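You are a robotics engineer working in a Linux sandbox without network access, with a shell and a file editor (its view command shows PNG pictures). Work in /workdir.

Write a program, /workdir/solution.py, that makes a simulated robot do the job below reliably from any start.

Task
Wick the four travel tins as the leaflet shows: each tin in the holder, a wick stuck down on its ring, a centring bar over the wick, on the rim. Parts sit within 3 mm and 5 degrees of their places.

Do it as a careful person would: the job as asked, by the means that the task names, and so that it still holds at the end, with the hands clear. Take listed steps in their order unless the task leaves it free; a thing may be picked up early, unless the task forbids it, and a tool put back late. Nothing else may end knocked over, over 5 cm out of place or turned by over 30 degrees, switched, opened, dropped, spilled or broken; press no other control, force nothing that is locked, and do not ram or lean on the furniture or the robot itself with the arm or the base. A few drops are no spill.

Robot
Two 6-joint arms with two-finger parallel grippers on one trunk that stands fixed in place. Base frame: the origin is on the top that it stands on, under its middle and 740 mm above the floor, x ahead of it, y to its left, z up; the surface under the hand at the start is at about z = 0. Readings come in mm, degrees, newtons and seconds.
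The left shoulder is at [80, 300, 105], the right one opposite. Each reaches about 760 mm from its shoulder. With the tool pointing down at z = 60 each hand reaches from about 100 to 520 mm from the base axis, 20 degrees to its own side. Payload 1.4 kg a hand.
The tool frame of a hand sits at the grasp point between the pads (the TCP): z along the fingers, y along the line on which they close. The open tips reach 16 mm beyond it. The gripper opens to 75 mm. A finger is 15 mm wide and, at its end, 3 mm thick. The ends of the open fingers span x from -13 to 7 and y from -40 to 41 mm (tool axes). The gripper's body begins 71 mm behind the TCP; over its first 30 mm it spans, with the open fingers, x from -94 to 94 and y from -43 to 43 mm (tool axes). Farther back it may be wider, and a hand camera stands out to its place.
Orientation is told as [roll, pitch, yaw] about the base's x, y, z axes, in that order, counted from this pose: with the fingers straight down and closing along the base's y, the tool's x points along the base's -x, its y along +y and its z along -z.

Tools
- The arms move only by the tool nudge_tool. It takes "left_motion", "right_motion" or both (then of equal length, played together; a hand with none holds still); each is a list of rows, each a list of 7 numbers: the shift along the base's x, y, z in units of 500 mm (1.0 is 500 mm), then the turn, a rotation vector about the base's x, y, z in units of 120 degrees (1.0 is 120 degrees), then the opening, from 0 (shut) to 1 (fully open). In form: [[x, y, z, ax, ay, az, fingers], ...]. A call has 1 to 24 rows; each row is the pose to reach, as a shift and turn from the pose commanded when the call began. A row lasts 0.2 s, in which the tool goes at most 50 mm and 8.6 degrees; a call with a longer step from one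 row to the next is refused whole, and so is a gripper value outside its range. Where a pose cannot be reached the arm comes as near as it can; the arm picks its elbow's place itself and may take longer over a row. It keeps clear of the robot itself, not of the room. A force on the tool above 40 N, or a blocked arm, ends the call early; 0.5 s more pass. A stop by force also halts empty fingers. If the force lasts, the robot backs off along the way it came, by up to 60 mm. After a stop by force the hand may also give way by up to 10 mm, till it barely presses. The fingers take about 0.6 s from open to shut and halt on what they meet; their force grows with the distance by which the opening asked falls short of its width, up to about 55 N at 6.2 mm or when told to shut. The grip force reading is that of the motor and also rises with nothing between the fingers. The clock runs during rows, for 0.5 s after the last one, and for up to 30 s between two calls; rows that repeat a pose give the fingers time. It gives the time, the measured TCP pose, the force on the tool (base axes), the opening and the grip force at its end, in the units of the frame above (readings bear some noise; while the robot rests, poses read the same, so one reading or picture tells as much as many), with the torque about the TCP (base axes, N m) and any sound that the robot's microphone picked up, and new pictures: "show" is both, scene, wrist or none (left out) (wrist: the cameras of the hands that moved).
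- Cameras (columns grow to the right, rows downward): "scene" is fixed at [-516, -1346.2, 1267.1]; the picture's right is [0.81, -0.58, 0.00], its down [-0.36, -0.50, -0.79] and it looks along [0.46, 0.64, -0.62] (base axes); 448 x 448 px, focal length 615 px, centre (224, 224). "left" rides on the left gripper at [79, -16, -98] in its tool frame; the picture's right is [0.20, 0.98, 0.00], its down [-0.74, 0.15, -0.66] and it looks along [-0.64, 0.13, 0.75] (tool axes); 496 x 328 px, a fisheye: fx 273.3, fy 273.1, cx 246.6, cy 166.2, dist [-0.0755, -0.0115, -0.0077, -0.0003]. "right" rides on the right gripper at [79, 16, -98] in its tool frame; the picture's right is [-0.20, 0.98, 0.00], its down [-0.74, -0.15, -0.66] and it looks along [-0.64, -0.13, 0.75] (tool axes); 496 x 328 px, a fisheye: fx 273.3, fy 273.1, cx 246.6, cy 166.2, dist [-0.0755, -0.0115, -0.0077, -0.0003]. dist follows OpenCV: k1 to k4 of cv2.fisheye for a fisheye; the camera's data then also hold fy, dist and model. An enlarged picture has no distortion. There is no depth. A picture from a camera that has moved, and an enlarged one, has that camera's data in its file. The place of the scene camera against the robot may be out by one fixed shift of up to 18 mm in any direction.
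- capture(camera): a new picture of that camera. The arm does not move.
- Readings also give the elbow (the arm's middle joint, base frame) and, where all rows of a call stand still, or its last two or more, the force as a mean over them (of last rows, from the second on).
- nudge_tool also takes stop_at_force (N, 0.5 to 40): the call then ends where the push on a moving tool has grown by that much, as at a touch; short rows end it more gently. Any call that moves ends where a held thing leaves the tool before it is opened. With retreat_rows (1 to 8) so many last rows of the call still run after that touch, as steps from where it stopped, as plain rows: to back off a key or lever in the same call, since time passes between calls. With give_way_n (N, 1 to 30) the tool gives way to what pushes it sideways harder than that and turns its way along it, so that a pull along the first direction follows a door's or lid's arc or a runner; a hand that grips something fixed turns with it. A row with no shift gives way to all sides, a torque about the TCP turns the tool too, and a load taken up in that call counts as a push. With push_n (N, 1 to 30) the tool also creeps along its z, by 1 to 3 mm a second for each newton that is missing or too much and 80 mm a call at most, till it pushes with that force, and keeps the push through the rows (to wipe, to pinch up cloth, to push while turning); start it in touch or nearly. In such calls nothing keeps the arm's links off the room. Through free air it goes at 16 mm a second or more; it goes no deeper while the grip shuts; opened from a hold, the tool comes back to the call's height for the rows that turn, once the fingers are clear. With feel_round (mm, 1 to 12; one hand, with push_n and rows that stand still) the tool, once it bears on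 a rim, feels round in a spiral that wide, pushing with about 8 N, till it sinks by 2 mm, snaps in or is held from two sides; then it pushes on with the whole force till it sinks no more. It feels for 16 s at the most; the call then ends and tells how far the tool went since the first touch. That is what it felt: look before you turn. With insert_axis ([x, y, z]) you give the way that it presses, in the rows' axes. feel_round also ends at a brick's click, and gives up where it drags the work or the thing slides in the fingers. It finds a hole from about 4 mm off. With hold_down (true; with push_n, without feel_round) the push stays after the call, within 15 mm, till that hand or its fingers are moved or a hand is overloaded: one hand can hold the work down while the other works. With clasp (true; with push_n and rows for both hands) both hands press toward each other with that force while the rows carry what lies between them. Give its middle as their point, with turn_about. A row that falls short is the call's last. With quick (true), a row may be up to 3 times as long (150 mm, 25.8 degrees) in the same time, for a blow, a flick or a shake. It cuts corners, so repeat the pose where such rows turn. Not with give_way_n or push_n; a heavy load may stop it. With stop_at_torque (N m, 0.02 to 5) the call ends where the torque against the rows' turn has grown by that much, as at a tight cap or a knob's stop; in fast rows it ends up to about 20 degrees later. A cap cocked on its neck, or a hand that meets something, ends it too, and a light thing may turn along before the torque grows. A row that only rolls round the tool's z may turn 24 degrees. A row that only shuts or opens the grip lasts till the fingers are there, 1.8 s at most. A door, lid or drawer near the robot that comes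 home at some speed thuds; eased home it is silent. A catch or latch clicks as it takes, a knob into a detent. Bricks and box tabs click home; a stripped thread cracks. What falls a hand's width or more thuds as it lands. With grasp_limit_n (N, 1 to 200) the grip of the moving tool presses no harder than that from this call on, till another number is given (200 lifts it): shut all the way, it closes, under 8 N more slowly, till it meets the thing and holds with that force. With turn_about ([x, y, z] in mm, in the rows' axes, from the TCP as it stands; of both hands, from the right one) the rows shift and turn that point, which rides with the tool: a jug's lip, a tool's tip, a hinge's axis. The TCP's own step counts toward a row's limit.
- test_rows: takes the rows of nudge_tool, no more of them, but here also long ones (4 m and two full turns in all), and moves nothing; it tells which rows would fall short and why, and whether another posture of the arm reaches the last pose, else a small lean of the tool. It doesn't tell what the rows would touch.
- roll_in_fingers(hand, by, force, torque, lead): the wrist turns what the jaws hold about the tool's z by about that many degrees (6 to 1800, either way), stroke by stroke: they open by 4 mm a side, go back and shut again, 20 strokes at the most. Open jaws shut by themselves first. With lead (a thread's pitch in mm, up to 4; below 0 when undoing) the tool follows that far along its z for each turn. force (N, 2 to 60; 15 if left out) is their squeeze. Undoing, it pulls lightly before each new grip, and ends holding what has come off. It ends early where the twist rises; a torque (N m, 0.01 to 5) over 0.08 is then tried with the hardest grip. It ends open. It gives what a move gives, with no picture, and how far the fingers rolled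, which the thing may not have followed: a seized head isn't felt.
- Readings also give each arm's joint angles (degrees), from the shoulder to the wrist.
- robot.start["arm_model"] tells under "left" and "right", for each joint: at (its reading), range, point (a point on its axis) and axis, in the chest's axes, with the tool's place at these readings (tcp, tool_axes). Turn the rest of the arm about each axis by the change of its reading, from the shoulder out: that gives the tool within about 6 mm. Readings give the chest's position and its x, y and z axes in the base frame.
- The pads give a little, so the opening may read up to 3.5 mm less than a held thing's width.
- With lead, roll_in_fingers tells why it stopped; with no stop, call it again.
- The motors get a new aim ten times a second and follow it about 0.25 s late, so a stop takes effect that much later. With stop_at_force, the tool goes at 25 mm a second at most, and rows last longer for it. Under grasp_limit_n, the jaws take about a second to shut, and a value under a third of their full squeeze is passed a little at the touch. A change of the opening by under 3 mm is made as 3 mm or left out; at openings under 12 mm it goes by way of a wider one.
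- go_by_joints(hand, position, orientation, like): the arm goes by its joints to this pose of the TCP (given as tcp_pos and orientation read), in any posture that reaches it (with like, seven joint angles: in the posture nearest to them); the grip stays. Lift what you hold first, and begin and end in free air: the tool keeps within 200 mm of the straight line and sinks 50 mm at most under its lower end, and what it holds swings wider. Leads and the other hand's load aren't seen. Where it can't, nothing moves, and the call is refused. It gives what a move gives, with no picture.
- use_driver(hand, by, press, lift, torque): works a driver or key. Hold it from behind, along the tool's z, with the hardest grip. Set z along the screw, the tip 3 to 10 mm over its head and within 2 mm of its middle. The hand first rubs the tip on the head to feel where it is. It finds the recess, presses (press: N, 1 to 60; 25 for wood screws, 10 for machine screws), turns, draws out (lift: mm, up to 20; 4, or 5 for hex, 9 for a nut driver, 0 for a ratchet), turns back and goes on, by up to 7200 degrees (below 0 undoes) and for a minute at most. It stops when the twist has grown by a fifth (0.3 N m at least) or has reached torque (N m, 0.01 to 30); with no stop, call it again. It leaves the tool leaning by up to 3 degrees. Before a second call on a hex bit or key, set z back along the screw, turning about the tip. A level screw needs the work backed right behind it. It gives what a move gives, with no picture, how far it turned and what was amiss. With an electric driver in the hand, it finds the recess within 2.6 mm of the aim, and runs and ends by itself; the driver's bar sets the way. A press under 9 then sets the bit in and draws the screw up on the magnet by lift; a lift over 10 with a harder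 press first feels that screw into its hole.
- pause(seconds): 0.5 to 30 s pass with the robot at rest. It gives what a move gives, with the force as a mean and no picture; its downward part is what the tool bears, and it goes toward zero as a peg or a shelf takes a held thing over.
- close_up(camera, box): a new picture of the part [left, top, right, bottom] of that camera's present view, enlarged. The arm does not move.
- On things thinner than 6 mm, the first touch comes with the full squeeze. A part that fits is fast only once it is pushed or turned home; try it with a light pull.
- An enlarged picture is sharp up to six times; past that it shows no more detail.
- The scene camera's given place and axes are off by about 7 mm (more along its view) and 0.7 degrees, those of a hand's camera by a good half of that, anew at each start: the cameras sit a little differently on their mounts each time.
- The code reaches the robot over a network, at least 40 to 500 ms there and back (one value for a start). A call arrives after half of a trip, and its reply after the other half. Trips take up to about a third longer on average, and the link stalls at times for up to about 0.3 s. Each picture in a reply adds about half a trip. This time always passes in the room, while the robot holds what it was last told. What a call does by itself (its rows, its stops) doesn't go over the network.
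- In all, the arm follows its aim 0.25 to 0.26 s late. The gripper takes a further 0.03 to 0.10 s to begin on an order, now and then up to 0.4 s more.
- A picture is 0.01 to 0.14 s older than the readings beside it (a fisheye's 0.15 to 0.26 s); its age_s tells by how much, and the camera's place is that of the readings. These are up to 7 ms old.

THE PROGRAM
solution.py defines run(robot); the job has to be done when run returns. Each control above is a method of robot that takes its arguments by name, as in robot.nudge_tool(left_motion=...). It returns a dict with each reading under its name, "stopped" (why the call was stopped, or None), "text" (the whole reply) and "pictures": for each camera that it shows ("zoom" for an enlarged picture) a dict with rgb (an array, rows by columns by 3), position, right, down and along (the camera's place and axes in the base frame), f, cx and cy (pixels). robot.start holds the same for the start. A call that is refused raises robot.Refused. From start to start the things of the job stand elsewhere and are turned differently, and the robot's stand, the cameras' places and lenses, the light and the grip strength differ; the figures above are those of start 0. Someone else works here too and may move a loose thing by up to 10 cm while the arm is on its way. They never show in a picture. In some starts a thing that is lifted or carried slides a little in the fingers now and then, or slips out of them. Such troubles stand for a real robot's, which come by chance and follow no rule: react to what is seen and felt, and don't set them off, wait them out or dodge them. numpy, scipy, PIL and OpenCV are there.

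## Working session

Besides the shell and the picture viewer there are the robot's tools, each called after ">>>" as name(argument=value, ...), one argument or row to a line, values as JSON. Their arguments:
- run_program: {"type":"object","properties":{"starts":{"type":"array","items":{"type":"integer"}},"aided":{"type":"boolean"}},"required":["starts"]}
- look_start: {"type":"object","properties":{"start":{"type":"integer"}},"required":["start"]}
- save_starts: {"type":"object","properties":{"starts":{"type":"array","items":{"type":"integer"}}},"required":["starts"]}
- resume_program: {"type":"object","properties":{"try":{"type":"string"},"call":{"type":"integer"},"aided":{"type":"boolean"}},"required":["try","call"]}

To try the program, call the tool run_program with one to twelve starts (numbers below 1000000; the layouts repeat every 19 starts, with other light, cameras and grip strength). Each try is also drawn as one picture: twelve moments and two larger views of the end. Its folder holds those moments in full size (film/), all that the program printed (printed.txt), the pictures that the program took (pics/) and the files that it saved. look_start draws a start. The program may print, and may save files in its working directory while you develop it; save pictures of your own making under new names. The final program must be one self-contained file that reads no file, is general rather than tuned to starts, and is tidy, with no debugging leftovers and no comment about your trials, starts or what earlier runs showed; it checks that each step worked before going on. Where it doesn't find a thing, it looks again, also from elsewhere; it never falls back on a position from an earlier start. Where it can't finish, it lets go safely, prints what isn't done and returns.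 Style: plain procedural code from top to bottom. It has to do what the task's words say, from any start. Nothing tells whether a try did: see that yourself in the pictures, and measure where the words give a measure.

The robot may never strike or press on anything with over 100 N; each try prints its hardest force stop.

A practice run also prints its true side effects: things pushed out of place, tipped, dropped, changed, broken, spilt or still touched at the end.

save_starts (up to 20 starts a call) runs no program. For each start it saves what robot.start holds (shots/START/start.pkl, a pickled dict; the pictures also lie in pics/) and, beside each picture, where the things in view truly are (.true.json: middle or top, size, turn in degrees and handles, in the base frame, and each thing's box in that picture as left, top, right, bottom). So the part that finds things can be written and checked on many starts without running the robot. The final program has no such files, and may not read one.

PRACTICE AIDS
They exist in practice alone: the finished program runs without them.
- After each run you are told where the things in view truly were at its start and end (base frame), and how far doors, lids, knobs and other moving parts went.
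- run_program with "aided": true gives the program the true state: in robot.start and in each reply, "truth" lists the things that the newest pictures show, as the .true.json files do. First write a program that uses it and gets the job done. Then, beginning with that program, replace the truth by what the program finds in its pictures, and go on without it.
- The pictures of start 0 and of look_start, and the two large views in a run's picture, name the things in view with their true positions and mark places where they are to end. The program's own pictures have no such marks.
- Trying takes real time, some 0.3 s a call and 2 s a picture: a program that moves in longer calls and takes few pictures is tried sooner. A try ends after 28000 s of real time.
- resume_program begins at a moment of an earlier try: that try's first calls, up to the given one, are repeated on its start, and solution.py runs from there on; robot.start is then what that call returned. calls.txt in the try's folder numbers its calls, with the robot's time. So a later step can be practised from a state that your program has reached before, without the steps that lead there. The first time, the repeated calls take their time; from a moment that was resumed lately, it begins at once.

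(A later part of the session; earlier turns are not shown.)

View /workdir/pics/z.png

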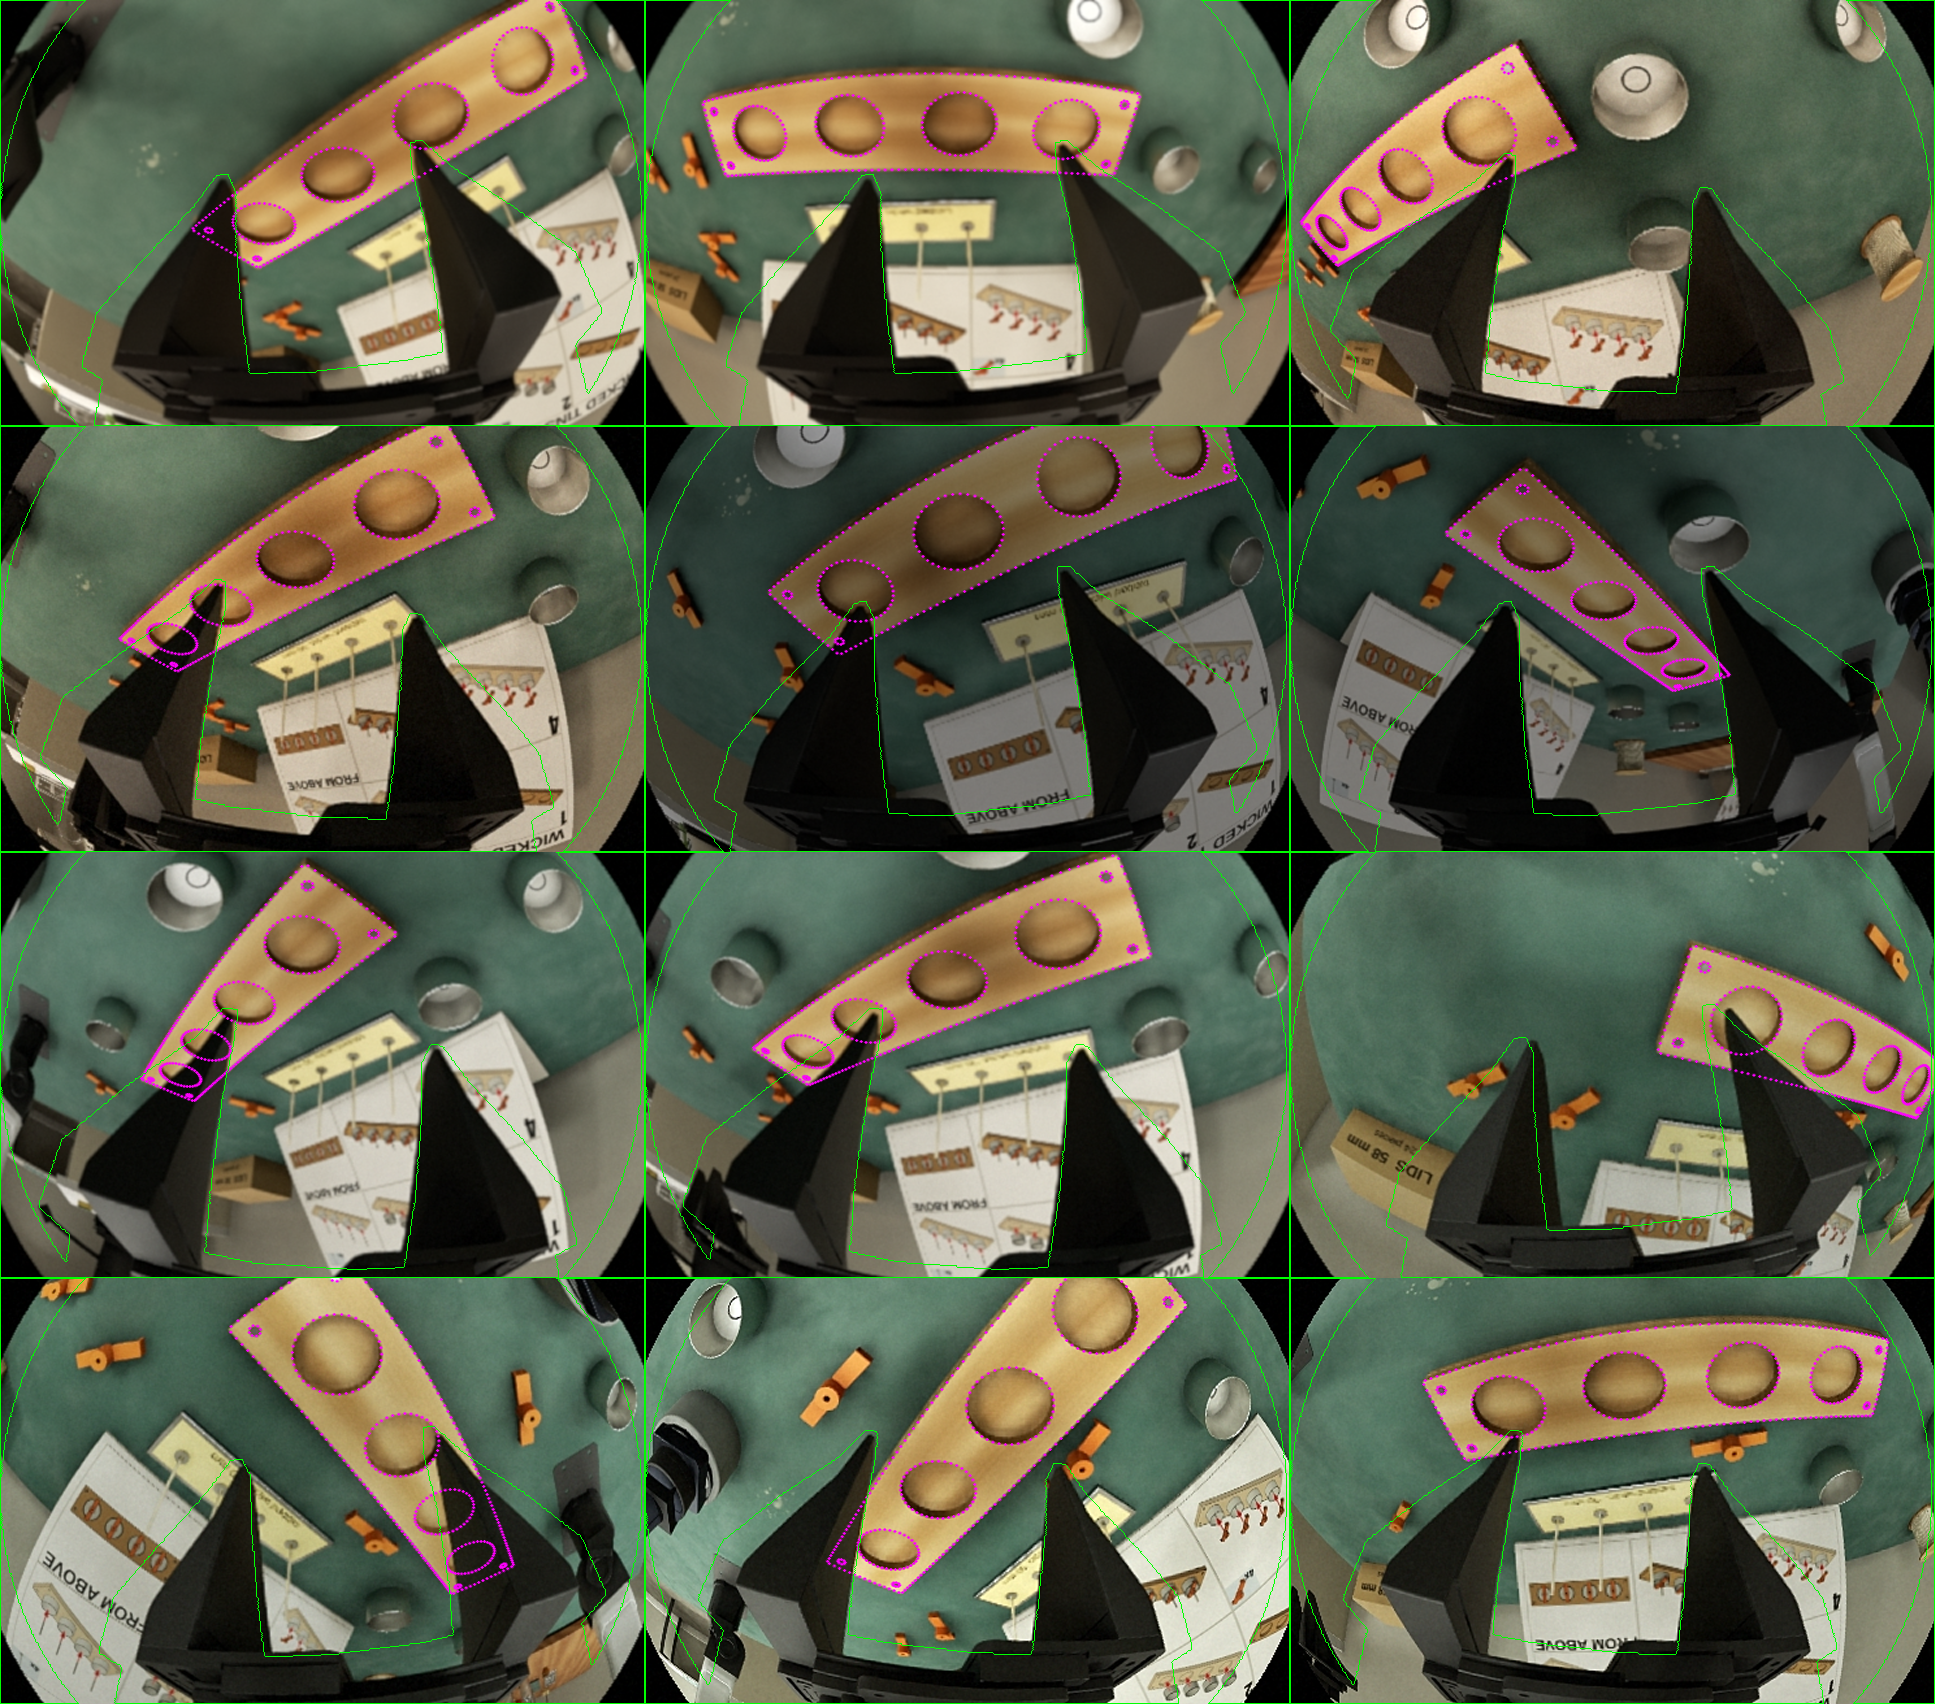

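```bash
cd /workdir; ls; ls dev runs; cat dev/p1_base.py
```

```text
dev
pics
runs
shots
solution.py
start0
dev:
Tscene4.npy
cal.pkl
comp_10_left.npy
comp_10_right.npy
comp_1_left.npy
comp_1_right.npy
comp_4_left.npy
comp_4_right.npy
dbg.py
e1.py
e2.py
e3.py
explib.py
geo.py
kin.py
kinpart.py
m1.py
m2.py
m3.py
m4.py
m5.py
m6.py
m7.py
m8.py
m9.py
mont.py
off.py
p1_base.py
p2_edges.py
truth.py

runs:
002_start4
003_start4
004_start4
005_start4
006_start1
006_start10
006_start4
import cv2
import numpy as np
from scipy.ndimage import gaussian_filter, map_coordinates
from scipy.spatial.transform import Rotation

# Sizes of the parts, in mm.
HOLDER_TOP, POCKET_FLOOR, POCKET_RADIUS, POCKET_PITCH = 16.0, 6.0, 29.6, 90.0
TIN_RADIUS, TIN_HEIGHT, TIN_FLOOR, RING_RADIUS = 29.0, 38.0, 0.8, 9.3
WICK_LENGTH, TAB_RADIUS, TAB_TOP, PLATE_TOP = 90.0, 7.5, 2.0, 6.0
BAR_HEIGHT, HUB_RADIUS = 22.0, 9.0

HANDS = ("left", "right")
JOINTS = [0, 1, 3, 4, 5, 6]
TOOL_DOWN = np.diag([-1.0, 1.0, -1.0])
FINGERTIP = (6.0, 39.0, 14.6)

WORLD = {}
ARMS = {}


class GiveUp(Exception):
    """A step cannot be done."""


# ---------------------------------------------------------------- geometry

def turn(vector):
    """Rotation matrix of a rotation vector in degrees."""
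    return Rotation.from_rotvec(vector, degrees=True).as_matrix()


def turn_vector(matrix):
    return Rotation.from_matrix(matrix).as_rotvec(degrees=True)


def frame(position=(0, 0, 0), rotation=None):
    pose = np.eye(4)
    pose[:3, 3] = position
    if rotation is not None:
        pose[:3, :3] = rotation
    return pose


def inverse(pose):
    return frame(-pose[:3, :3].T @ pose[:3, 3], pose[:3, :3].T)


def apply(pose, points):
    return np.asarray(points, float) @ pose[:3, :3].T + pose[:3, 3]


def nudged(pose, change):
    """The pose shifted by change[:3] and turned about its own origin by change[3:6]."""
    return frame(pose[:3, 3] + change[:3], turn(change[3:6]) @ pose[:3, :3])


def shifted(pose, shift):
    return frame(pose[:3, 3] + shift, pose[:3, :3])


def difference(pose, other):
    """The change that leads from other to pose."""
    return np.r_[pose[:3, 3] - other[:3, 3], turn_vector(pose[:3, :3] @ other[:3, :3].T)]


def tool_pose(position, heading, tilt):
    """Fingers down, closing across the heading, their tips swung towards it by tilt."""
    return frame(position, turn([0, 0, heading]) @ turn([0, -tilt, 0]) @ TOOL_DOWN)


def wrap(angle, period=360.0):
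    return (angle + period / 2) % period - period / 2


def bearing(vector):
    return np.degrees(np.arctan2(vector[1], vector[0]))


def unit(vector):
    return vector / (np.linalg.norm(vector, axis=-1, keepdims=True) + 1e-12)


def squared_up(matrix):
    left, _, right = np.linalg.svd(matrix)
    return left @ right


# ---------------------------------------------------------------- the arms

def set_up_arm(hand):
    start = WORLD["robot"].start
    model = start["arm_model"][hand]
    chest = np.array(start["chest position"])
    side = 1.0 if hand == "right" else -1.0
    mount = squared_up([[-0.203 * side, -0.7385, -0.643], [0.9792, -0.153 * side, -0.1332 * side], [0, -0.6567, 0.7542]])
    points = np.array(model["point"])[JOINTS] + chest
    ARMS[hand] = {
        "at": np.array(model["at"])[JOINTS],
        "range": np.array(model["range"])[JOINTS],
        "points": points,
        "axes": unit(np.array(model["axis"])[JOINTS]),
        "tool": frame(model["tcp"] + chest, squared_up(np.array(model["tool_axes"]).T)),
        "base": points[0, :2],
        "nominal mount": frame([79, 16.3 * side, -98], mount),
        "mount": frame([79, 16.3 * side, -98], mount),
        "errors": np.zeros(len(ERROR_SIZES)),
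        "spread": np.diag(ERROR_SIZES ** 2),
        "views": [],
        "fix": np.eye(4),
        "opening": 1.0,
        "load": [],
    }


def forward(hand, angles):
    """Tool poses, joint axes and joint points for rows of joint angles."""
    arm = ARMS[hand]
    angles = np.atleast_2d(angles)
    poses = np.tile(np.eye(4), (len(angles), 1, 1))
    axes, points = [], []
    for axis, point, change in zip(arm["axes"], arm["points"], (angles - arm["at"]).T):
        axes.append(poses[:, :3, :3] @ axis)
        points.append(poses[:, :3, :3] @ point + poses[:, :3, 3])
        step = np.tile(np.eye(4), (len(angles), 1, 1))
        step[:, :3, :3] = turn(change[:, None] * axis)
        step[:, :3, 3] = point - step[:, :3, :3] @ point
        poses = poses @ step
    return poses @ arm["tool"], np.stack(axes, 1), np.stack(points, 1)


def joint_angles(hand, poses):
    """Joint angles for tool poses, and for each the degrees left to the nearest joint limit."""
    arm = ARMS[hand]
    poses = np.asarray(poses).reshape(-1, 4, 4)
    wrist = poses[:, :3, 3] + poses[:, :3, :3] @ [-44, 0, -166]
    around = np.degrees(np.arctan2(wrist[:, 1] - arm["base"][1], wrist[:, 0] - arm["base"][0]))
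    heading = np.degrees(np.arctan2(-poses[:, 0, 1], poses[:, 1, 1]))
    angles = np.tile([0.0, 20, 90, 60, 90, 0], (len(poses), 1))
    angles[:, 0] = around * arm["axes"][0, 2]
    angles[:, 5] = wrap(heading - around) * np.sign(arm["axes"][0, 2]) * -1
    for _ in range(14):
        reached, axes, points = forward(hand, angles)
        twist = np.radians(turn_vector(poses[:, :3, :3] @ reached[:, :3, :3].transpose(0, 2, 1)))
        miss = np.c_[poses[:, :3, 3] - reached[:, :3, 3], 200 * twist]
        rates = np.concatenate([np.cross(axes, reached[:, None, :3, 3] - points), 200 * axes], 2)
        step = np.degrees(np.linalg.solve(rates @ rates.transpose(0, 2, 1) + 20 * np.eye(6), rates @ miss[..., None])[..., 0])
        angles += step / np.maximum(1, np.abs(step).max(1, keepdims=True) / 25)
        angles[:, 2] = np.maximum(angles[:, 2], 12)
    margin = np.minimum(angles - arm["range"][:, 0], arm["range"][:, 1] - angles)
    margin[:, 2] = np.minimum(margin[:, 2], (angles[:, 2] - 22) / 2)
    return angles, np.where(np.linalg.norm(miss, axis=1) < 1, margin.min(1), -30)


def read_pose(hand):
    now = WORLD["now"]
    rotation = Rotation.from_euler("xyz", now[hand + "_orientation"], degrees=True).as_matrix()
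    return frame(now[hand + "_tcp_pos"], rotation @ TOOL_DOWN)


def read_angles(hand):
    return np.array(WORLD["now"][hand + "_joint angles"])[JOINTS]


# The readings' errors: six joint offsets, three joints' sag, the arm's place and the camera's.
ERROR_SIZES = np.array([1.0, 1.0, 1.0, 3.0, 2.5, 4.0, 0.15, 0.25, 0.4,
                        14.0, 14.0, 3.0, 0.1, 0.15, 1.0, 4.0, 4.0, 4.0, 0.25, 0.25, 0.25])
VIEW_SCATTER = np.array([0.7, 0.7, 0.5, 0.12, 0.12, 0.15])


def correction(hand, angles, errors=None):
    """The transforms that take the read tool pose to the true one, for rows of joint angles."""
    errors = ARMS[hand]["errors"] if errors is None else errors
    angles = np.atleast_2d(angles)
    poses, axes, points = forward(hand, angles)
    weights = [(points[:, 1] + points[:, 2]) / 2, (points[:, 2] + points[:, 3]) / 2, points[:, 4],
               poses[:, :3, 3] + poses[:, :3, :3] @ [-40, 0, -120]]
    offsets = np.tile(errors[:6], (len(angles), 1))
    for joint in (1, 2, 3):
        for centre, mass in list(zip(weights, (1.2, 1.0, 0.6, 0.8)))[joint - 1:]:
            moment = np.cross(centre - points[:, joint], [0, 0, -0.00981 * mass])
            offsets[:, joint] += errors[5 + joint] * (moment * axes[:, joint]).sum(1)
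    base = frame([*ARMS[hand]["base"], 0])
    return nudged(base, errors[9:15]) @ inverse(base) @ forward(hand, angles + offsets)[0] @ np.linalg.inv(poses)


def camera_mount(hand, errors):
    return nudged(ARMS[hand]["nominal mount"], errors[15:21])


def true_pose(hand):
    return ARMS[hand]["fix"] @ correction(hand, read_angles(hand))[0] @ read_pose(hand)


def reading_for(hand, poses):
    """What the tool's pose has to read for the tool to be at these true poses."""
    poses = inverse(ARMS[hand]["fix"]) @ np.asarray(poses).reshape(-1, 4, 4)
    readings = np.linalg.inv(correction(hand, ARMS[hand]["at"])) @ poses
    return np.linalg.inv(correction(hand, joint_angles(hand, readings)[0])) @ poses


def model_cameras(hand, views, errors):
    angles = np.array([view["angles"] for view in views])
    return correction(hand, angles, errors) @ np.array([view["read"] for view in views]) @ camera_mount(hand, errors)


def camera_rates(hand, views):
    """The modelled camera poses of the views, and how they change with each of the errors."""
    errors = ARMS[hand]["errors"]
    cameras = model_cameras(hand, views, errors)
    rates = np.zeros((len(views), 6, len(errors)))
    for k in range(len(errors)):
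        moved = model_cameras(hand, views, errors + 0.01 * np.eye(len(errors))[k])
        rates[:, :3, k] = (moved[:, :3, 3] - cameras[:, :3, 3]) / 0.01
        rates[:, 3:, k] = turn_vector(moved[:, :3, :3] @ cameras[:, :3, :3].transpose(0, 2, 1)) / 0.01
    return cameras, rates


def calibrate(hand):
    """Fit the arm's errors to all views in which the holder told where the camera was."""
    arm = ARMS[hand]
    for _ in range(3):
        normal = np.diag(ERROR_SIZES ** -2.0)
        pull = -normal @ arm["errors"]
        if arm["views"]:
            for view, camera, rates in zip(arm["views"], *camera_rates(hand, arm["views"])):
                weight = np.linalg.inv(view["spread"] + np.diag(VIEW_SCATTER ** 2))
                miss = difference(view["camera"], camera)
                weight = weight / (1 + (miss @ weight @ miss / 30 if view.get("used") else 0))
                normal += rates.T @ weight @ rates
                pull += rates.T @ weight @ miss
                view["used"] = True
        if "tips" in arm:
            def tip_places(errors):
                return apply(inverse(camera_mount(hand, errors)), fingertips()).ravel()
            rates = np.array([tip_places(arm["errors"] + step) - tip_places(arm["errors"] - step)
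                              for step in 0.01 * np.eye(len(pull))]).T / 0.02
            normal += rates.T @ rates / 0.1
            pull += rates.T @ (arm["tips"].ravel() - tip_places(arm["errors"])) / 0.1
        arm["spread"] = np.linalg.inv(normal)
        arm["errors"] = arm["errors"] + arm["spread"] @ pull
    arm["mount"] = camera_mount(hand, arm["errors"])
    arm["fix"] = np.eye(4)


def fingertips():
    return np.array([FINGERTIP, FINGERTIP]) * [[1, -1, 1], [1, 1, 1]]


def call(name, **arguments):
    """Use one of the robot's controls and keep its readings."""
    reply = getattr(WORLD["robot"], name)(**arguments)
    if "left_tcp_pos" in reply:
        WORLD["now"] = reply
    return reply


def play(hand, readings, **options):
    """One call that takes the tool's reading through these poses, from the one it has."""
    here = read_pose(hand)
    rows = [[*(change[:3] / 500), *(change[3:] / 120), ARMS[hand]["opening"]]
            for change in (difference(reading, here) for reading in readings)]
    return call("nudge_tool", **{hand + "_motion": np.round(rows, 6).tolist()}, **options)


def between(start, goal, step):
    """Poses on the straight way to the goal, at most step mm and 7 degrees apart."""
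    change = difference(goal, start)
    count = int(max(1, np.ceil(np.linalg.norm(change[:3]) / step), np.ceil(np.linalg.norm(change[3:]) / 7)))
    return [nudged(start, change * (k + 1) / count) for k in range(count)]


def move(hand, goal, step=30, **options):
    """Go straight to a true pose."""
    readings = between(read_pose(hand), reading_for(hand, goal)[0], step)
    while True:
        reply = play(hand, readings[:14], **options)
        readings = readings[14:]
        if reply["stopped"] or not readings:
            return reply


def stand(hand, rows=1, **options):
    return play(hand, [read_pose(hand)] * rows, **options)


def set_fingers(hand, width, **options):
    ARMS[hand]["opening"] = width / 75
    return stand(hand, 2, **options)


# ---------------------------------------------------------------- pictures

def pixels(view, points):
    """Where points given in the camera's frame lie in the picture."""
    x, y, z = np.moveaxis(np.asarray(points, float), -1, 0)
    if view.get("model") == "fisheye":
        radius = np.hypot(x, y) + 1e-9
        angle = np.minimum(np.arctan2(radius, z), 1.3)
        scale = angle * np.polyval([*view["dist"][::-1], 1], angle ** 2) / radius
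    else:
        scale = 1 / np.maximum(z, 1e-3)
    return np.stack([view["cx"] + view["f"] * scale * x, view["cy"] + view.get("fy", view["f"]) * scale * y], -1)


def project(view, points):
    return pixels(view, apply(inverse(view["camera"]), points))


def rays(view, places):
    """Unit directions in the camera's frame through places of the picture."""
    flat = (np.asarray(places, float) - [view["cx"], view["cy"]]) / [view["f"], view.get("fy", view["f"])]
    if view.get("model") != "fisheye":
        return unit(np.concatenate([flat, np.ones_like(flat[..., :1])], -1))
    bent = angle = np.linalg.norm(flat, axis=-1, keepdims=True)
    for _ in range(8):
        angle = np.minimum(bent / np.polyval([*view["dist"][::-1], 1], angle ** 2), 1.3)
    return np.concatenate([np.sin(angle) * unit(flat), np.cos(angle)], -1)


def on_level(view, places, height):
    """The points at this height that the places of the picture show."""
    camera = view["camera"]
    ways = rays(view, places) @ camera[:3, :3].T
    return camera[:3, 3] + ways * (height - camera[2, 3]) / np.minimum(ways[..., 2:], -0.02)


def sample(image, places):
    return map_coordinates(image, [places[..., 1] - 0.5, places[..., 0] - 0.5], order=1, mode="nearest")


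def in_picture(view, places, border=0):
    height, width = view["rgb"].shape[:2]
    return ((places > border) & (places < [width - border, height - border])).all(-1)


def as_view(hand, picture):
    view = dict(picture, hand=hand, angles=read_angles(hand), read=read_pose(hand))
    view["camera"] = true_pose(hand) @ ARMS[hand]["mount"]
    view["image"] = gaussian_filter(picture["rgb"].astype(np.float32), (0.6, 0.6, 0))
    return view


def look(hand):
    return as_view(hand, call("capture", camera=hand)["pictures"][hand])


def look_closer(hand, points, border=8):
    """An enlarged picture that holds these points."""
    lens = WORLD["robot"].start["pictures"][hand]
    size = np.array(lens["rgb"].shape[1::-1])
    places = pixels(lens, apply(inverse(true_pose(hand) @ ARMS[hand]["mount"]), points))
    half = np.clip(np.ptp(places, axis=0).max() / 2 + border, 42, size[1] / 2 - 1)
    middle = np.clip((places.min(0) + places.max(0)) / 2, half, size - half)
    box = [int(value) for value in np.r_[middle - half, middle + half]]
    return as_view(hand, call("close_up", camera=hand, box=box)["pictures"]["zoom"])
```

```bash
cd /workdir; cat dev/p2_edges.py; echo ------; cat dev/dbg.py; echo ------; cat dev/off.py; echo -----; cat dev/m9.py; echo ----; cat dev/truth.py dev/mont.py
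```

```text
# ---------------------------------------------------------------- fitting shapes to edges

# How an edge shows: colour weights, and whether it is a step down outwards, any step, or a dark line.
WOOD_EDGE = (0.8, 0.2, 0.0, "down")
HOLE_EDGE = (-0.8, -0.2, 0.0, "down")
BRIGHT_EDGE = (0.33, 0.33, 0.33, "down")
DARK_LINE = (0.33, 0.33, 0.33, "line")
RED_EDGE = (1.0, -1.0, 0.0, "down")
ANY_EDGE = (1.0, 1.0, 1.0, "any")


def circle(centre, radius, count, look_as):
    angle = (np.arange(count) + 0.5) * 2 * np.pi / count
    outward = np.c_[np.cos(angle), np.sin(angle), np.zeros(count)]
    return centre + radius * outward, np.cross([0, 0, 1], outward), look_as


def line(start, end, count, look_as):
    start, end = np.array(start, float), np.array(end, float)
    share = (np.arange(count)[:, None] + 0.5) / count
    return start + share * (end - start), np.tile(unit(end - start), (count, 1)), look_as


def rectangle(half_x, half_y, height, spacing, look_as):
    corners = np.array([[half_x, -half_y, height], [half_x, half_y, height], [-half_x, half_y, height], [-half_x, -half_y, height]])
    return [line(a, b, int(np.linalg.norm(b - a) / spacing), look_as) for a, b in zip(corners, np.roll(corners, -1, 0))]


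def only(edge, keep):
    return edge[0][keep], edge[1][keep], edge[2]


def outline_mask(view, bodies, grow=3):
    """Mask of the picture's parts that these convex sets of points cover."""
    mask = np.zeros(view["rgb"].shape[:2], np.uint8)
    for body in bodies:
        places = np.clip(project(view, body), -3000, 3000)
        cv2.fillConvexPoly(mask, cv2.convexHull(np.round(places - 0.5).astype(np.int32)), 1)
    return cv2.dilate(mask, np.ones((2 * grow + 1, 2 * grow + 1), np.uint8)) > 0


def cylinder(centre, radius, low, high):
    return np.vstack([circle(np.r_[centre[:2], z], radius, 20, None)[0] for z in (low, high)])


def hand_mask(view):
    """Where the hand's own fingers and body, or the lens's rim, hide the room."""
    hand = view["hand"]
    tool = view["camera"] @ inverse(ARMS[hand]["mount"])
    half = view.get("opening", WORLD["now"][hand + "_opening"]) / 2
    sections = [(16, -3, 6.5, 3), (-4, -13, 7.5, 8), (-30, -30, 9, 21), (-52, -45, 10, 32), (-71, -58, 10, 32)]
    bodies = []
    for side in (-1, 1):
        rings = [[(x, side * (half + y), z) for x in (back, front) for y in (0, thick)] for z, back, front, thick in sections]
        bodies += [apply(tool, a + b) for a, b in zip(rings, rings[1:])]
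    bodies += [apply(tool, [(x, y, z) for x in (-60, 8) for y in (edge, edge + 20) for z in (-69, -95)]) for edge in range(-60, 60, 20)]
    mask = outline_mask(view, bodies, int(round(view["f"] / 130)))
    if view.get("model") == "fisheye":
        rows, columns = np.indices(mask.shape)
        mask |= np.hypot(columns - view["cx"], rows - view["cy"]) > 246
    return mask


def find_edges(view, points, tangents, looks, reach, hidden):
    """For each model point (in the camera's frame), the picture's edge nearest across it."""
    places = pixels(view, points)
    along = unit(pixels(view, points + 0.1 * tangents) - places)
    outward = np.c_[-along[:, 1], along[:, 0]]
    offsets = np.arange(-reach - 2, reach + 2.01, 0.5)
    grid = places[:, None] + outward[:, None] * offsets[:, None]
    profile = sum(np.stack([sample(view["image"][..., c], grid + k * along[:, None]) for c in range(3)], -1) for k in (-1.2, 0, 1.2)) / 3
    weights = np.array([each[:3] for each in looks])
    kinds = np.array([each[3] for each in looks])
    level = (profile * weights[:, None]).sum(-1)
    response = level[:, 2:-6] - level[:, 6:-2]
    response = np.where((kinds == "any")[:, None], np.linalg.norm(profile[:, 2:-6] - profile[:, 6:-2], axis=-1) / 1.7, response)
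    response = np.where((kinds == "line")[:, None], np.minimum(level[:, :-8], level[:, 8:]) - level[:, 4:-4], response)
    offsets = offsets[4:-4]
    peak = np.zeros(response.shape, bool)
    peak[:, 1:-1] = (response[:, 1:-1] >= response[:, :-2]) & (response[:, 1:-1] > response[:, 2:])
    peak &= sample(hidden.astype(np.uint8), grid[:, 4:-4]) == 0
    best = np.clip(np.where(peak, response * np.exp(-0.7 * (offsets / reach) ** 2), 0).argmax(1), 1, len(offsets) - 2)
    rows = np.arange(len(points))
    before, at, after = (response[rows, best + k] for k in (-1, 0, 1))
    offset = offsets[best] + 0.25 * np.clip((before - after) / np.minimum(before - 2 * at + after, -1e-6), -1, 1)
    visible = in_picture(view, places, 4) & (points[:, 2] > 10) & (sample(hidden.astype(np.uint8), places) == 0)
    found = visible & peak[rows, best] & (at > 2 + 0.04 * profile.mean((1, 2)))
    return places + outward * offset[:, None], outward, found, visible


def fit_shape(view, edges, placing, spread, reaches, hidden, start=None, noise=1.2):
    """Find the parameters with which placing(parameters) puts the edges, in the camera's frame, on those of the picture.

    spread is the parameters' covariance beforehand. Gives the parameters, the information that the picture adds,
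    the number of edge points that agree and their share of the visible ones."""
    points, tangents = np.vstack([edge[0] for edge in edges]), np.vstack([edge[1] for edge in edges])
    looks = [edge[2] for edge in edges for _ in edge[0]]
    prior = np.linalg.inv(spread)
    values = np.zeros(len(prior)) if start is None else np.array(start, float)
    for reach in reaches:
        pose = placing(values)
        targets, outward, found, visible = find_edges(view, apply(pose, points), tangents @ pose[:3, :3].T, looks, reach, hidden)

        def misses(values):
            return ((pixels(view, apply(placing(values), points[found])) - targets[found]) * outward[found]).sum(1)

        rates = np.array([misses(values + step) - misses(values) for step in 0.01 * np.eye(len(values))]).T / 0.01
        for scale in (reach / 2, reach / 3, reach / 4, reach / 5):
            miss = misses(values)
            weight = 1 / (1 + (miss / max(scale, 0.5)) ** 2) ** 2 / noise ** 2
            information = rates.T @ (rates * weight[:, None])
            values = values - np.linalg.solve(information + prior, rates.T @ (weight * miss) + prior @ values)
    agree = int((np.abs(misses(values)) < max(0.8, view["f"] / 700)).sum())
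    return values, information, agree, agree / max(visible.sum(), 1)


def pocket(index):
    """Middle of a pocket, on the table's level."""
    return apply(WORLD["holder"], [0, (index - 1.5) * POCKET_PITCH, 0])


def holder_edges():
    edges = rectangle(45, 195, HOLDER_TOP, 6, WOOD_EDGE)
    edges += [circle([32 * a, 182 * b, HOLDER_TOP + 0.3], 3.9, 8, ANY_EDGE) for a in (-1, 1) for b in (-1, 1)]
    for index in range(4):
        if index not in WORLD["tins"]:
            edges.append(circle([0, (index - 1.5) * POCKET_PITCH, HOLDER_TOP], POCKET_RADIUS, 40, HOLE_EDGE))
    return edges


def sight_holder(view, bodies=(), reaches=(6, 4, 3, 2, 2), start=None):
    """Correct the view's camera pose by the holder's edges. Gives the fit if it is good."""
    hand, guess = view["hand"], view["camera"]
    tins = [cylinder(pocket(index), TIN_RADIUS, HOLDER_TOP, POCKET_FLOOR + TIN_HEIGHT) for index in WORLD["tins"]]
    hidden = hand_mask(view) | outline_mask(view, [*tins, *bodies])
    rates = camera_rates(hand, [view])[1][0]
    spread = rates @ ARMS[hand]["spread"] @ rates.T + np.diag(VIEW_SCATTER ** 2)

    def placing(change):
        return inverse(nudged(guess, change)) @ WORLD["holder"]

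    change, information, agree, share = fit_shape(view, holder_edges(), placing, spread, reaches, hidden, start)
    return {"change": change, "information": information, "agree": agree, "share": share, "prior": spread}


def find_fingertips(hand, views):
    """Where the open fingers' tips lie in the camera's frame, from the mean of several pictures."""
    view, mount = views[0], ARMS[hand]["nominal mount"]
    mean = np.mean([each["rgb"] for each in views], 0).max(2).astype(np.float32)
    places = []
    for tip in apply(inverse(mount), fingertips()):
        corner = (pixels(view, tip) - [32, 28]).astype(int)
        patch = cv2.resize(mean[corner[1]:corner[1] + 72, corner[0]:corner[0] + 64], None, fx=6, fy=6, interpolation=cv2.INTER_CUBIC)
        threshold = np.percentile(patch, [8, 45]).mean()
        for _ in range(2):
            _, labels, stats, _ = cv2.connectedComponentsWithStats((patch < threshold).astype(np.uint8))
            rows, columns = np.nonzero(labels == 1 + stats[1:, 4].argmax())
            top = rows < rows.min() + 15
            x, y = int(columns[top].mean()), int(rows[top].mean())
            threshold = np.percentile(patch[max(0, y - 36):y + 48, max(0, x - 36):x + 36], [8, 65]).mean()
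        places.append(corner + (np.array([columns[top].mean(), rows[top].mean()]) + 0.5) / 6)
    ways = rays(view, places)
    across = mount[:3, :3].T @ [0, 2 * FINGERTIP[1], 0]
    lengths, miss = np.linalg.lstsq(np.c_[-ways[0], ways[1]], across, rcond=None)[:2]
    tips = ways * lengths[:, None]
    if miss[0] < 1.5 ** 2 and np.linalg.norm(apply(mount, tips) - fingertips(), axis=1).max() < 20:
        ARMS[hand]["tips"] = tips
------

import pickle as _pk
_LOG=[]
_call=call
def call(name, **a):
    r=_call(name, **a)
    _LOG.append((name,a,{k:v for k,v in r.items() if k not in('pictures','arm_model')}))
    return r
_VIEWS=[]
_as_view=as_view
def as_view(hand,picture):
    v=_as_view(hand,picture); v['opening']=WORLD['now'][hand+'_opening']; v['n']=len(_LOG)
    _VIEWS.append(dict({k:x for k,x in v.items() if k!='image'},mount=ARMS[hand]['mount'].copy()))
    return v
def _save(): _pk.dump(dict(log=_LOG,views=_VIEWS,arms={h:{k:v for k,v in a.items() if k!='views'} for h,a in ARMS.items()},world={k:v for k,v in WORLD.items() if k not in('robot','now')}),open('log.pkl','wb'))
def say(tag,h):
    r=WORLD['now']; T=true_pose(h)
    print(len(_LOG),tag,'t',r['clock'],'true',T[:3,3].round(1),'F',r[h+'_wrist_force'],'op',r[h+'_opening'],r[h+'_finger_force'],r['stopped'],[l for l in r['text'].split('\n') if not l.startswith(('left','right','chest','clock'))])
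np.set_printoptions(suppress=True,linewidth=200,precision=2)
------
"""offline helpers"""
import sys,pickle,types,numpy as np,cv2
from truth import start,truth
from mont import mont
def load(parts=('p1_base.py','p2_edges.py')):
    m=types.ModuleType('sol'); exec(compile('\n'.join(open('/workdir/dev/'+p).read() for p in parts),'sol','exec'),m.__dict__); return m
def init(m,S):
    st=start(S%19); m.WORLD.clear(); m.WORLD.update(robot=types.SimpleNamespace(start=st),now=st,tins=set())
    for h in m.HANDS: m.set_up_arm(h)
def dots(m,view,P,im=None,sc=1.5,col=(255,0,255)):
    if im is None: im=cv2.resize(view['rgb'][:,:,::-1],None,fx=sc,fy=sc,interpolation=cv2.INTER_CUBIC)
    for q in m.project(view,P):
        if np.all(np.abs(q)<3000): cv2.circle(im,(int((q[0]*sc-.5)*16),int((q[1]*sc-.5)*16)),14,col,-1,cv2.LINE_AA,4)
    return im
np.set_printoptions(suppress=True,linewidth=200,precision=2)
-----
from off import *
import time
m=load(); ims=[]
for S,(cx,cy) in {4:(320,-175),1:(320,-75),10:(220,125)}.items():
    init(m,S); m.WORLD['holder']=m.frame([cx,cy,0])
    L=pickle.load(open(f'../runs/006_start{S}/log.pkl','rb'))
    for h in ('right','left'):
        V=[]
        for tag,r,st in L:
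            if tag=='view' and h in r['pictures']:
                m.WORLD['now']=st; V.append(m.as_view(h,r['pictures'][h]))
        m.find_fingertips(h,V[:8]); m.calibrate(h); E=[];t0=time.time()
        a,mg=m.joint_angles(h,[v['read'] for v in V]); print('ik',abs(a-[v['angles'] for v in V]).max(0),mg.min())
        for i,v in enumerate(V):
            v['camera']=m.model_cameras(h,[v],m.ARMS[h]['errors'])[0]
            if i<2:
                f=max([m.sight_holder(v,reaches=(24,16,10,6,4,3,2),start=np.r_[0,0,0,np.random.randn(3)*3*(k>0)]) for k in range(6)],key=lambda f:f['agree'])
            else: f=m.sight_holder(v)
            sp=np.linalg.inv(f['information']+np.eye(6)*1e-4)
            raw=sp@(f['information']+np.linalg.inv(f['prior']))@f['change']
            g=v['camera']; v['camera']=m.nudged(g,f['change'])
            if i in(3,20): 
                im=dots(m,v,m.apply(m.WORLD['holder'],np.vstack([e[0] for e in m.holder_edges()])),sc=1.3)
                c,_=cv2.findContours(cv2.resize(m.hand_mask(v).astype(np.uint8),None,fx=1.3,fy=1.3),1,1); cv2.drawContours(im,c,-1,(0,255,0)); ims.append(im)
            E.append(np.r_[f['change'],raw,f['share'],np.sqrt(np.diag(sp))])
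            if f['share']>.6:
                m.ARMS[h]['views'].append(dict(angles=v['angles'],read=v['read'],camera=m.nudged(g,raw),spread=sp)); m.calibrate(h)
        E=np.array(E); print(S,h,'share',np.percentile(E[:,12],[0,10,50]),'post',E[8:,:6].std(0),'raw',np.median(abs(E[8:,6:12]),0)*1.48,'exp',np.median(E[:,13:],0),time.time()-t0); print('   ',m.ARMS[h]['errors'])
mont(ims,3)
----
import json,pickle,numpy as np
def truth(i):
    T={}
    for c in ('scene','left','right'):
        for t in json.load(open(f'/workdir/shots/{i}/pics/000_{c}.true.json'))['things']:
            T[(t['name'],tuple(t['centre']))]=t
    return list(T.values())
def start(i): return pickle.load(open(f'/workdir/shots/{i}/start.pkl','rb'))
if __name__=='__main__':
  for i in range(19):
    T=truth(i); g=lambda n:[(int(t['centre'][0]),int(t['centre'][1])) for t in T if t['name']==n]
    print(i,'cart',g('lid carton'),'leaf',g('leaflet'),'plate',g('wick plate'),[t['yaw'] for t in T if t['name']=='wick plate'],'\n    tins',g('travel tin'),'bars',g('centring bar'))
import cv2,numpy as np,glob,sys
def mont(ims,cols,out='/workdir/pics/z.png',size=None):
    if size: ims=[cv2.resize(i,size,interpolation=cv2.INTER_AREA) for i in ims]
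    H=max(i.shape[0] for i in ims); W=max(i.shape[1] for i in ims)
    ims=[cv2.copyMakeBorder(i,0,H-i.shape[0],0,W-i.shape[1],cv2.BORDER_CONSTANT) for i in ims]
    while len(ims)%cols: ims.append(ims[0]*0)
    cv2.imwrite(out,np.vstack([np.hstack(ims[r:r+cols]) for r in range(0,len(ims),cols)]))
if __name__=='__main__':
    fs=sorted(glob.glob(sys.argv[1])); cols=int(sys.argv[2])
    if len(sys.argv)>3: fs=eval('fs['+sys.argv[3]+']')
    ims=[]
    for f in fs:
        i=cv2.imread(f); cv2.putText(i,f.split('/')[-1][:-4],(3,14),0,0.5,(0,255,255),1); ims.append(i)
    mont(ims,cols)
```

```bash
cd /workdir; cat solution.py | tail -120; cat runs/006_start4/printed.txt | head -50
```

```text
import numpy as np, pickle, cv2
from scipy.spatial.transform import Rotation as Rot
R0=np.diag([-1.,1,-1])
LOG=[]
def rpy(r,p,y): return Rot.from_euler('xyz',[r,p,y],degrees=True).as_matrix()@R0
def pose(r,h): return np.array(r[h+'_tcp_pos']), rpy(*r[h+'_orientation'])
class Rob:
    def __init__(s,robot):
        s.r=robot; s.last=robot.start; s.open={'left':1.,'right':1.}
    def log(s,tag,r,extra=None):
        d={k:v for k,v in r.items() if k!='arm_model'}
        if 'left_tcp_pos' in r: s.last=r
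        LOG.append((tag,d,extra)); return r
    def rel(s,h,dp,rv=(0,0,0),op=None,step=35,hold=0,tag='',**kw):
        dp=np.array(dp,float); rv=np.array(rv,float)
        if op is not None: s.open[h]=op
        n=int(max(1,np.ceil(np.linalg.norm(dp)/step),np.ceil(np.linalg.norm(rv)/7)))
        n=min(n,24-hold)
        rows=[[*(dp*(i+1)/n/500),*(rv*(i+1)/n/120),s.open[h]] for i in range(n)]
        rows+= [rows[-1]]*hold
        rows=[[float(x) for x in r] for r in rows]
        return s.log(tag,s.r.nudge_tool(**{h+'_motion':rows},**kw),(h,dp,rv))
    def goto(s,h,p,R,it=1,**kw):
        for i in range(it):
            p0,Rc=pose(s.last,h)
            r=s.rel(h,np.array(p)-p0,Rot.from_matrix(R@Rc.T).as_rotvec(degrees=True),**kw)
        return r
    def cap(s,c,tag=''): return s.log(tag,s.r.capture(camera=c),{k:v for k,v in s.last.items() if k not in('pictures','arm_model')})
    def zoom(s,c,box,tag=''): return s.log(tag,s.r.close_up(camera=c,box=[int(b) for b in box]),{k:v for k,v in s.last.items() if k not in('pictures','arm_model')})
def save(): pickle.dump(LOG,open('log.pkl','wb'))
def show(r,h): print(r['clock'],r[h+'_tcp_pos'],r[h+'_orientation'],r[h+'_wrist_force'],r[h+'_opening'],r[h+'_finger_force'],r[h+'_joint angles'],r['stopped'])
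class Kin:
    def __init__(s,st,h):
        m=st['arm_model'][h]; idx=[0,1,3,4,5,6]; s.idx=idx
        s.at=np.array(m['at'])[idx]; s.rng=np.array(m['range'])[idx]
        c=np.array([0,0,105.])
        s.pt=np.array(m['point'])[idx]+c; s.ax=np.array(m['axis'])[idx]; s.ax/=np.linalg.norm(s.ax,axis=1)[:,None]
        s.T=np.eye(4); u,_,v=np.linalg.svd(np.array(m['tool_axes']).T); s.T[:3,:3]=u@v; s.T[:3,3]=m['tcp']+c
    def fk(s,q):
        M=np.eye(4); A=[];Pp=[]
        for i in range(6):
            A.append(M[:3,:3]@s.ax[i]); Pp.append(M[:3,:3]@s.pt[i]+M[:3,3])
            R=cv2.Rodrigues(s.ax[i]*np.radians(q[i]-s.at[i]))[0]; E=np.eye(4); E[:3,:3]=R; E[:3,3]=s.pt[i]-R@s.pt[i]; M=M@E
        return M@s.T,np.array(A),np.array(Pp)
    def ik(s,p,R,q=None):
        q=s.at.copy() if q is None else q.copy()
        for it in range(40):
            T,A,Pp=s.fk(q); e=np.r_[p-T[:3,3],200*cv2.Rodrigues(R@T[:3,:3].T)[0].ravel()]
            if np.linalg.norm(e)<.05: break
            J=np.vstack([np.cross(A,T[:3,3]-Pp).T,200*A.T]); d=np.degrees(np.linalg.solve(J.T@J+10*np.eye(6),J.T@e)); q+=d*min(1,25/abs(d).max()); q[2]=max(q[2],8)
        return q,np.linalg.norm(e)
def tool(yaw,tilt): return Rot.from_euler('z',yaw,degrees=True).as_matrix()@Rot.from_euler('y',-tilt,degrees=True).as_matrix()@R0
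def run(robot):
    b=Rob(robot); st=robot.start
    cart=[t for t in st['truth'] if t['name']=='lid carton'][0]['centre']
    hx,hy=cart[0]-310,cart[1]+480
    rng=np.random.default_rng(1)
    try:
        for h,sg in (('right',-1),('left',1)):
            b.goto(h,[280,sg*330,170],tool(0,10))
        for h,sg in (('right',-1),('left',1)):
            k=Kin(st,h); n=0; prev=None
            b.zoom(h,[150,60,350,200],'tips')
            while n<26:
                p=np.array([hx+rng.uniform(-100,60),hy+rng.uniform(-220,260),rng.uniform(125,200)])
                if p[1]*sg<-130: continue
                a=np.degrees(np.arctan2(p[1]-sg*300,p[0]-60)); yaw=a*.5+rng.uniform(-60,60); tilt=rng.uniform(-5,25)
                if abs(a)>80 or p[0]<170: continue
                R=tool(yaw,tilt); q,e=k.ik(p,R)
                if e>.1 or np.any(q<k.rng[:,0]+4) or np.any(q>k.rng[:,1]-4) or q[2]<20: continue
                cam=p+R@[79,0,-98]; ax=R@[-.64,0,.75]; hit=cam+ax*(-cam[2]/ax[2])
                if abs(hit[0]-hx-40)>90 or abs(hit[1]-hy)>200: continue
                b.goto(h,p,R,it=2); b.cap(h,'view'); n+=1
                if n%5==0:
                    for d in ([2,0,0],[-4,0,0],[2,2,0],[0,-4,0]):
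                        b.rel(h,d); b.cap(h,'view')
            b.goto(h,[280,sg*330,170],tool(0,10))
    finally:
        save()
```

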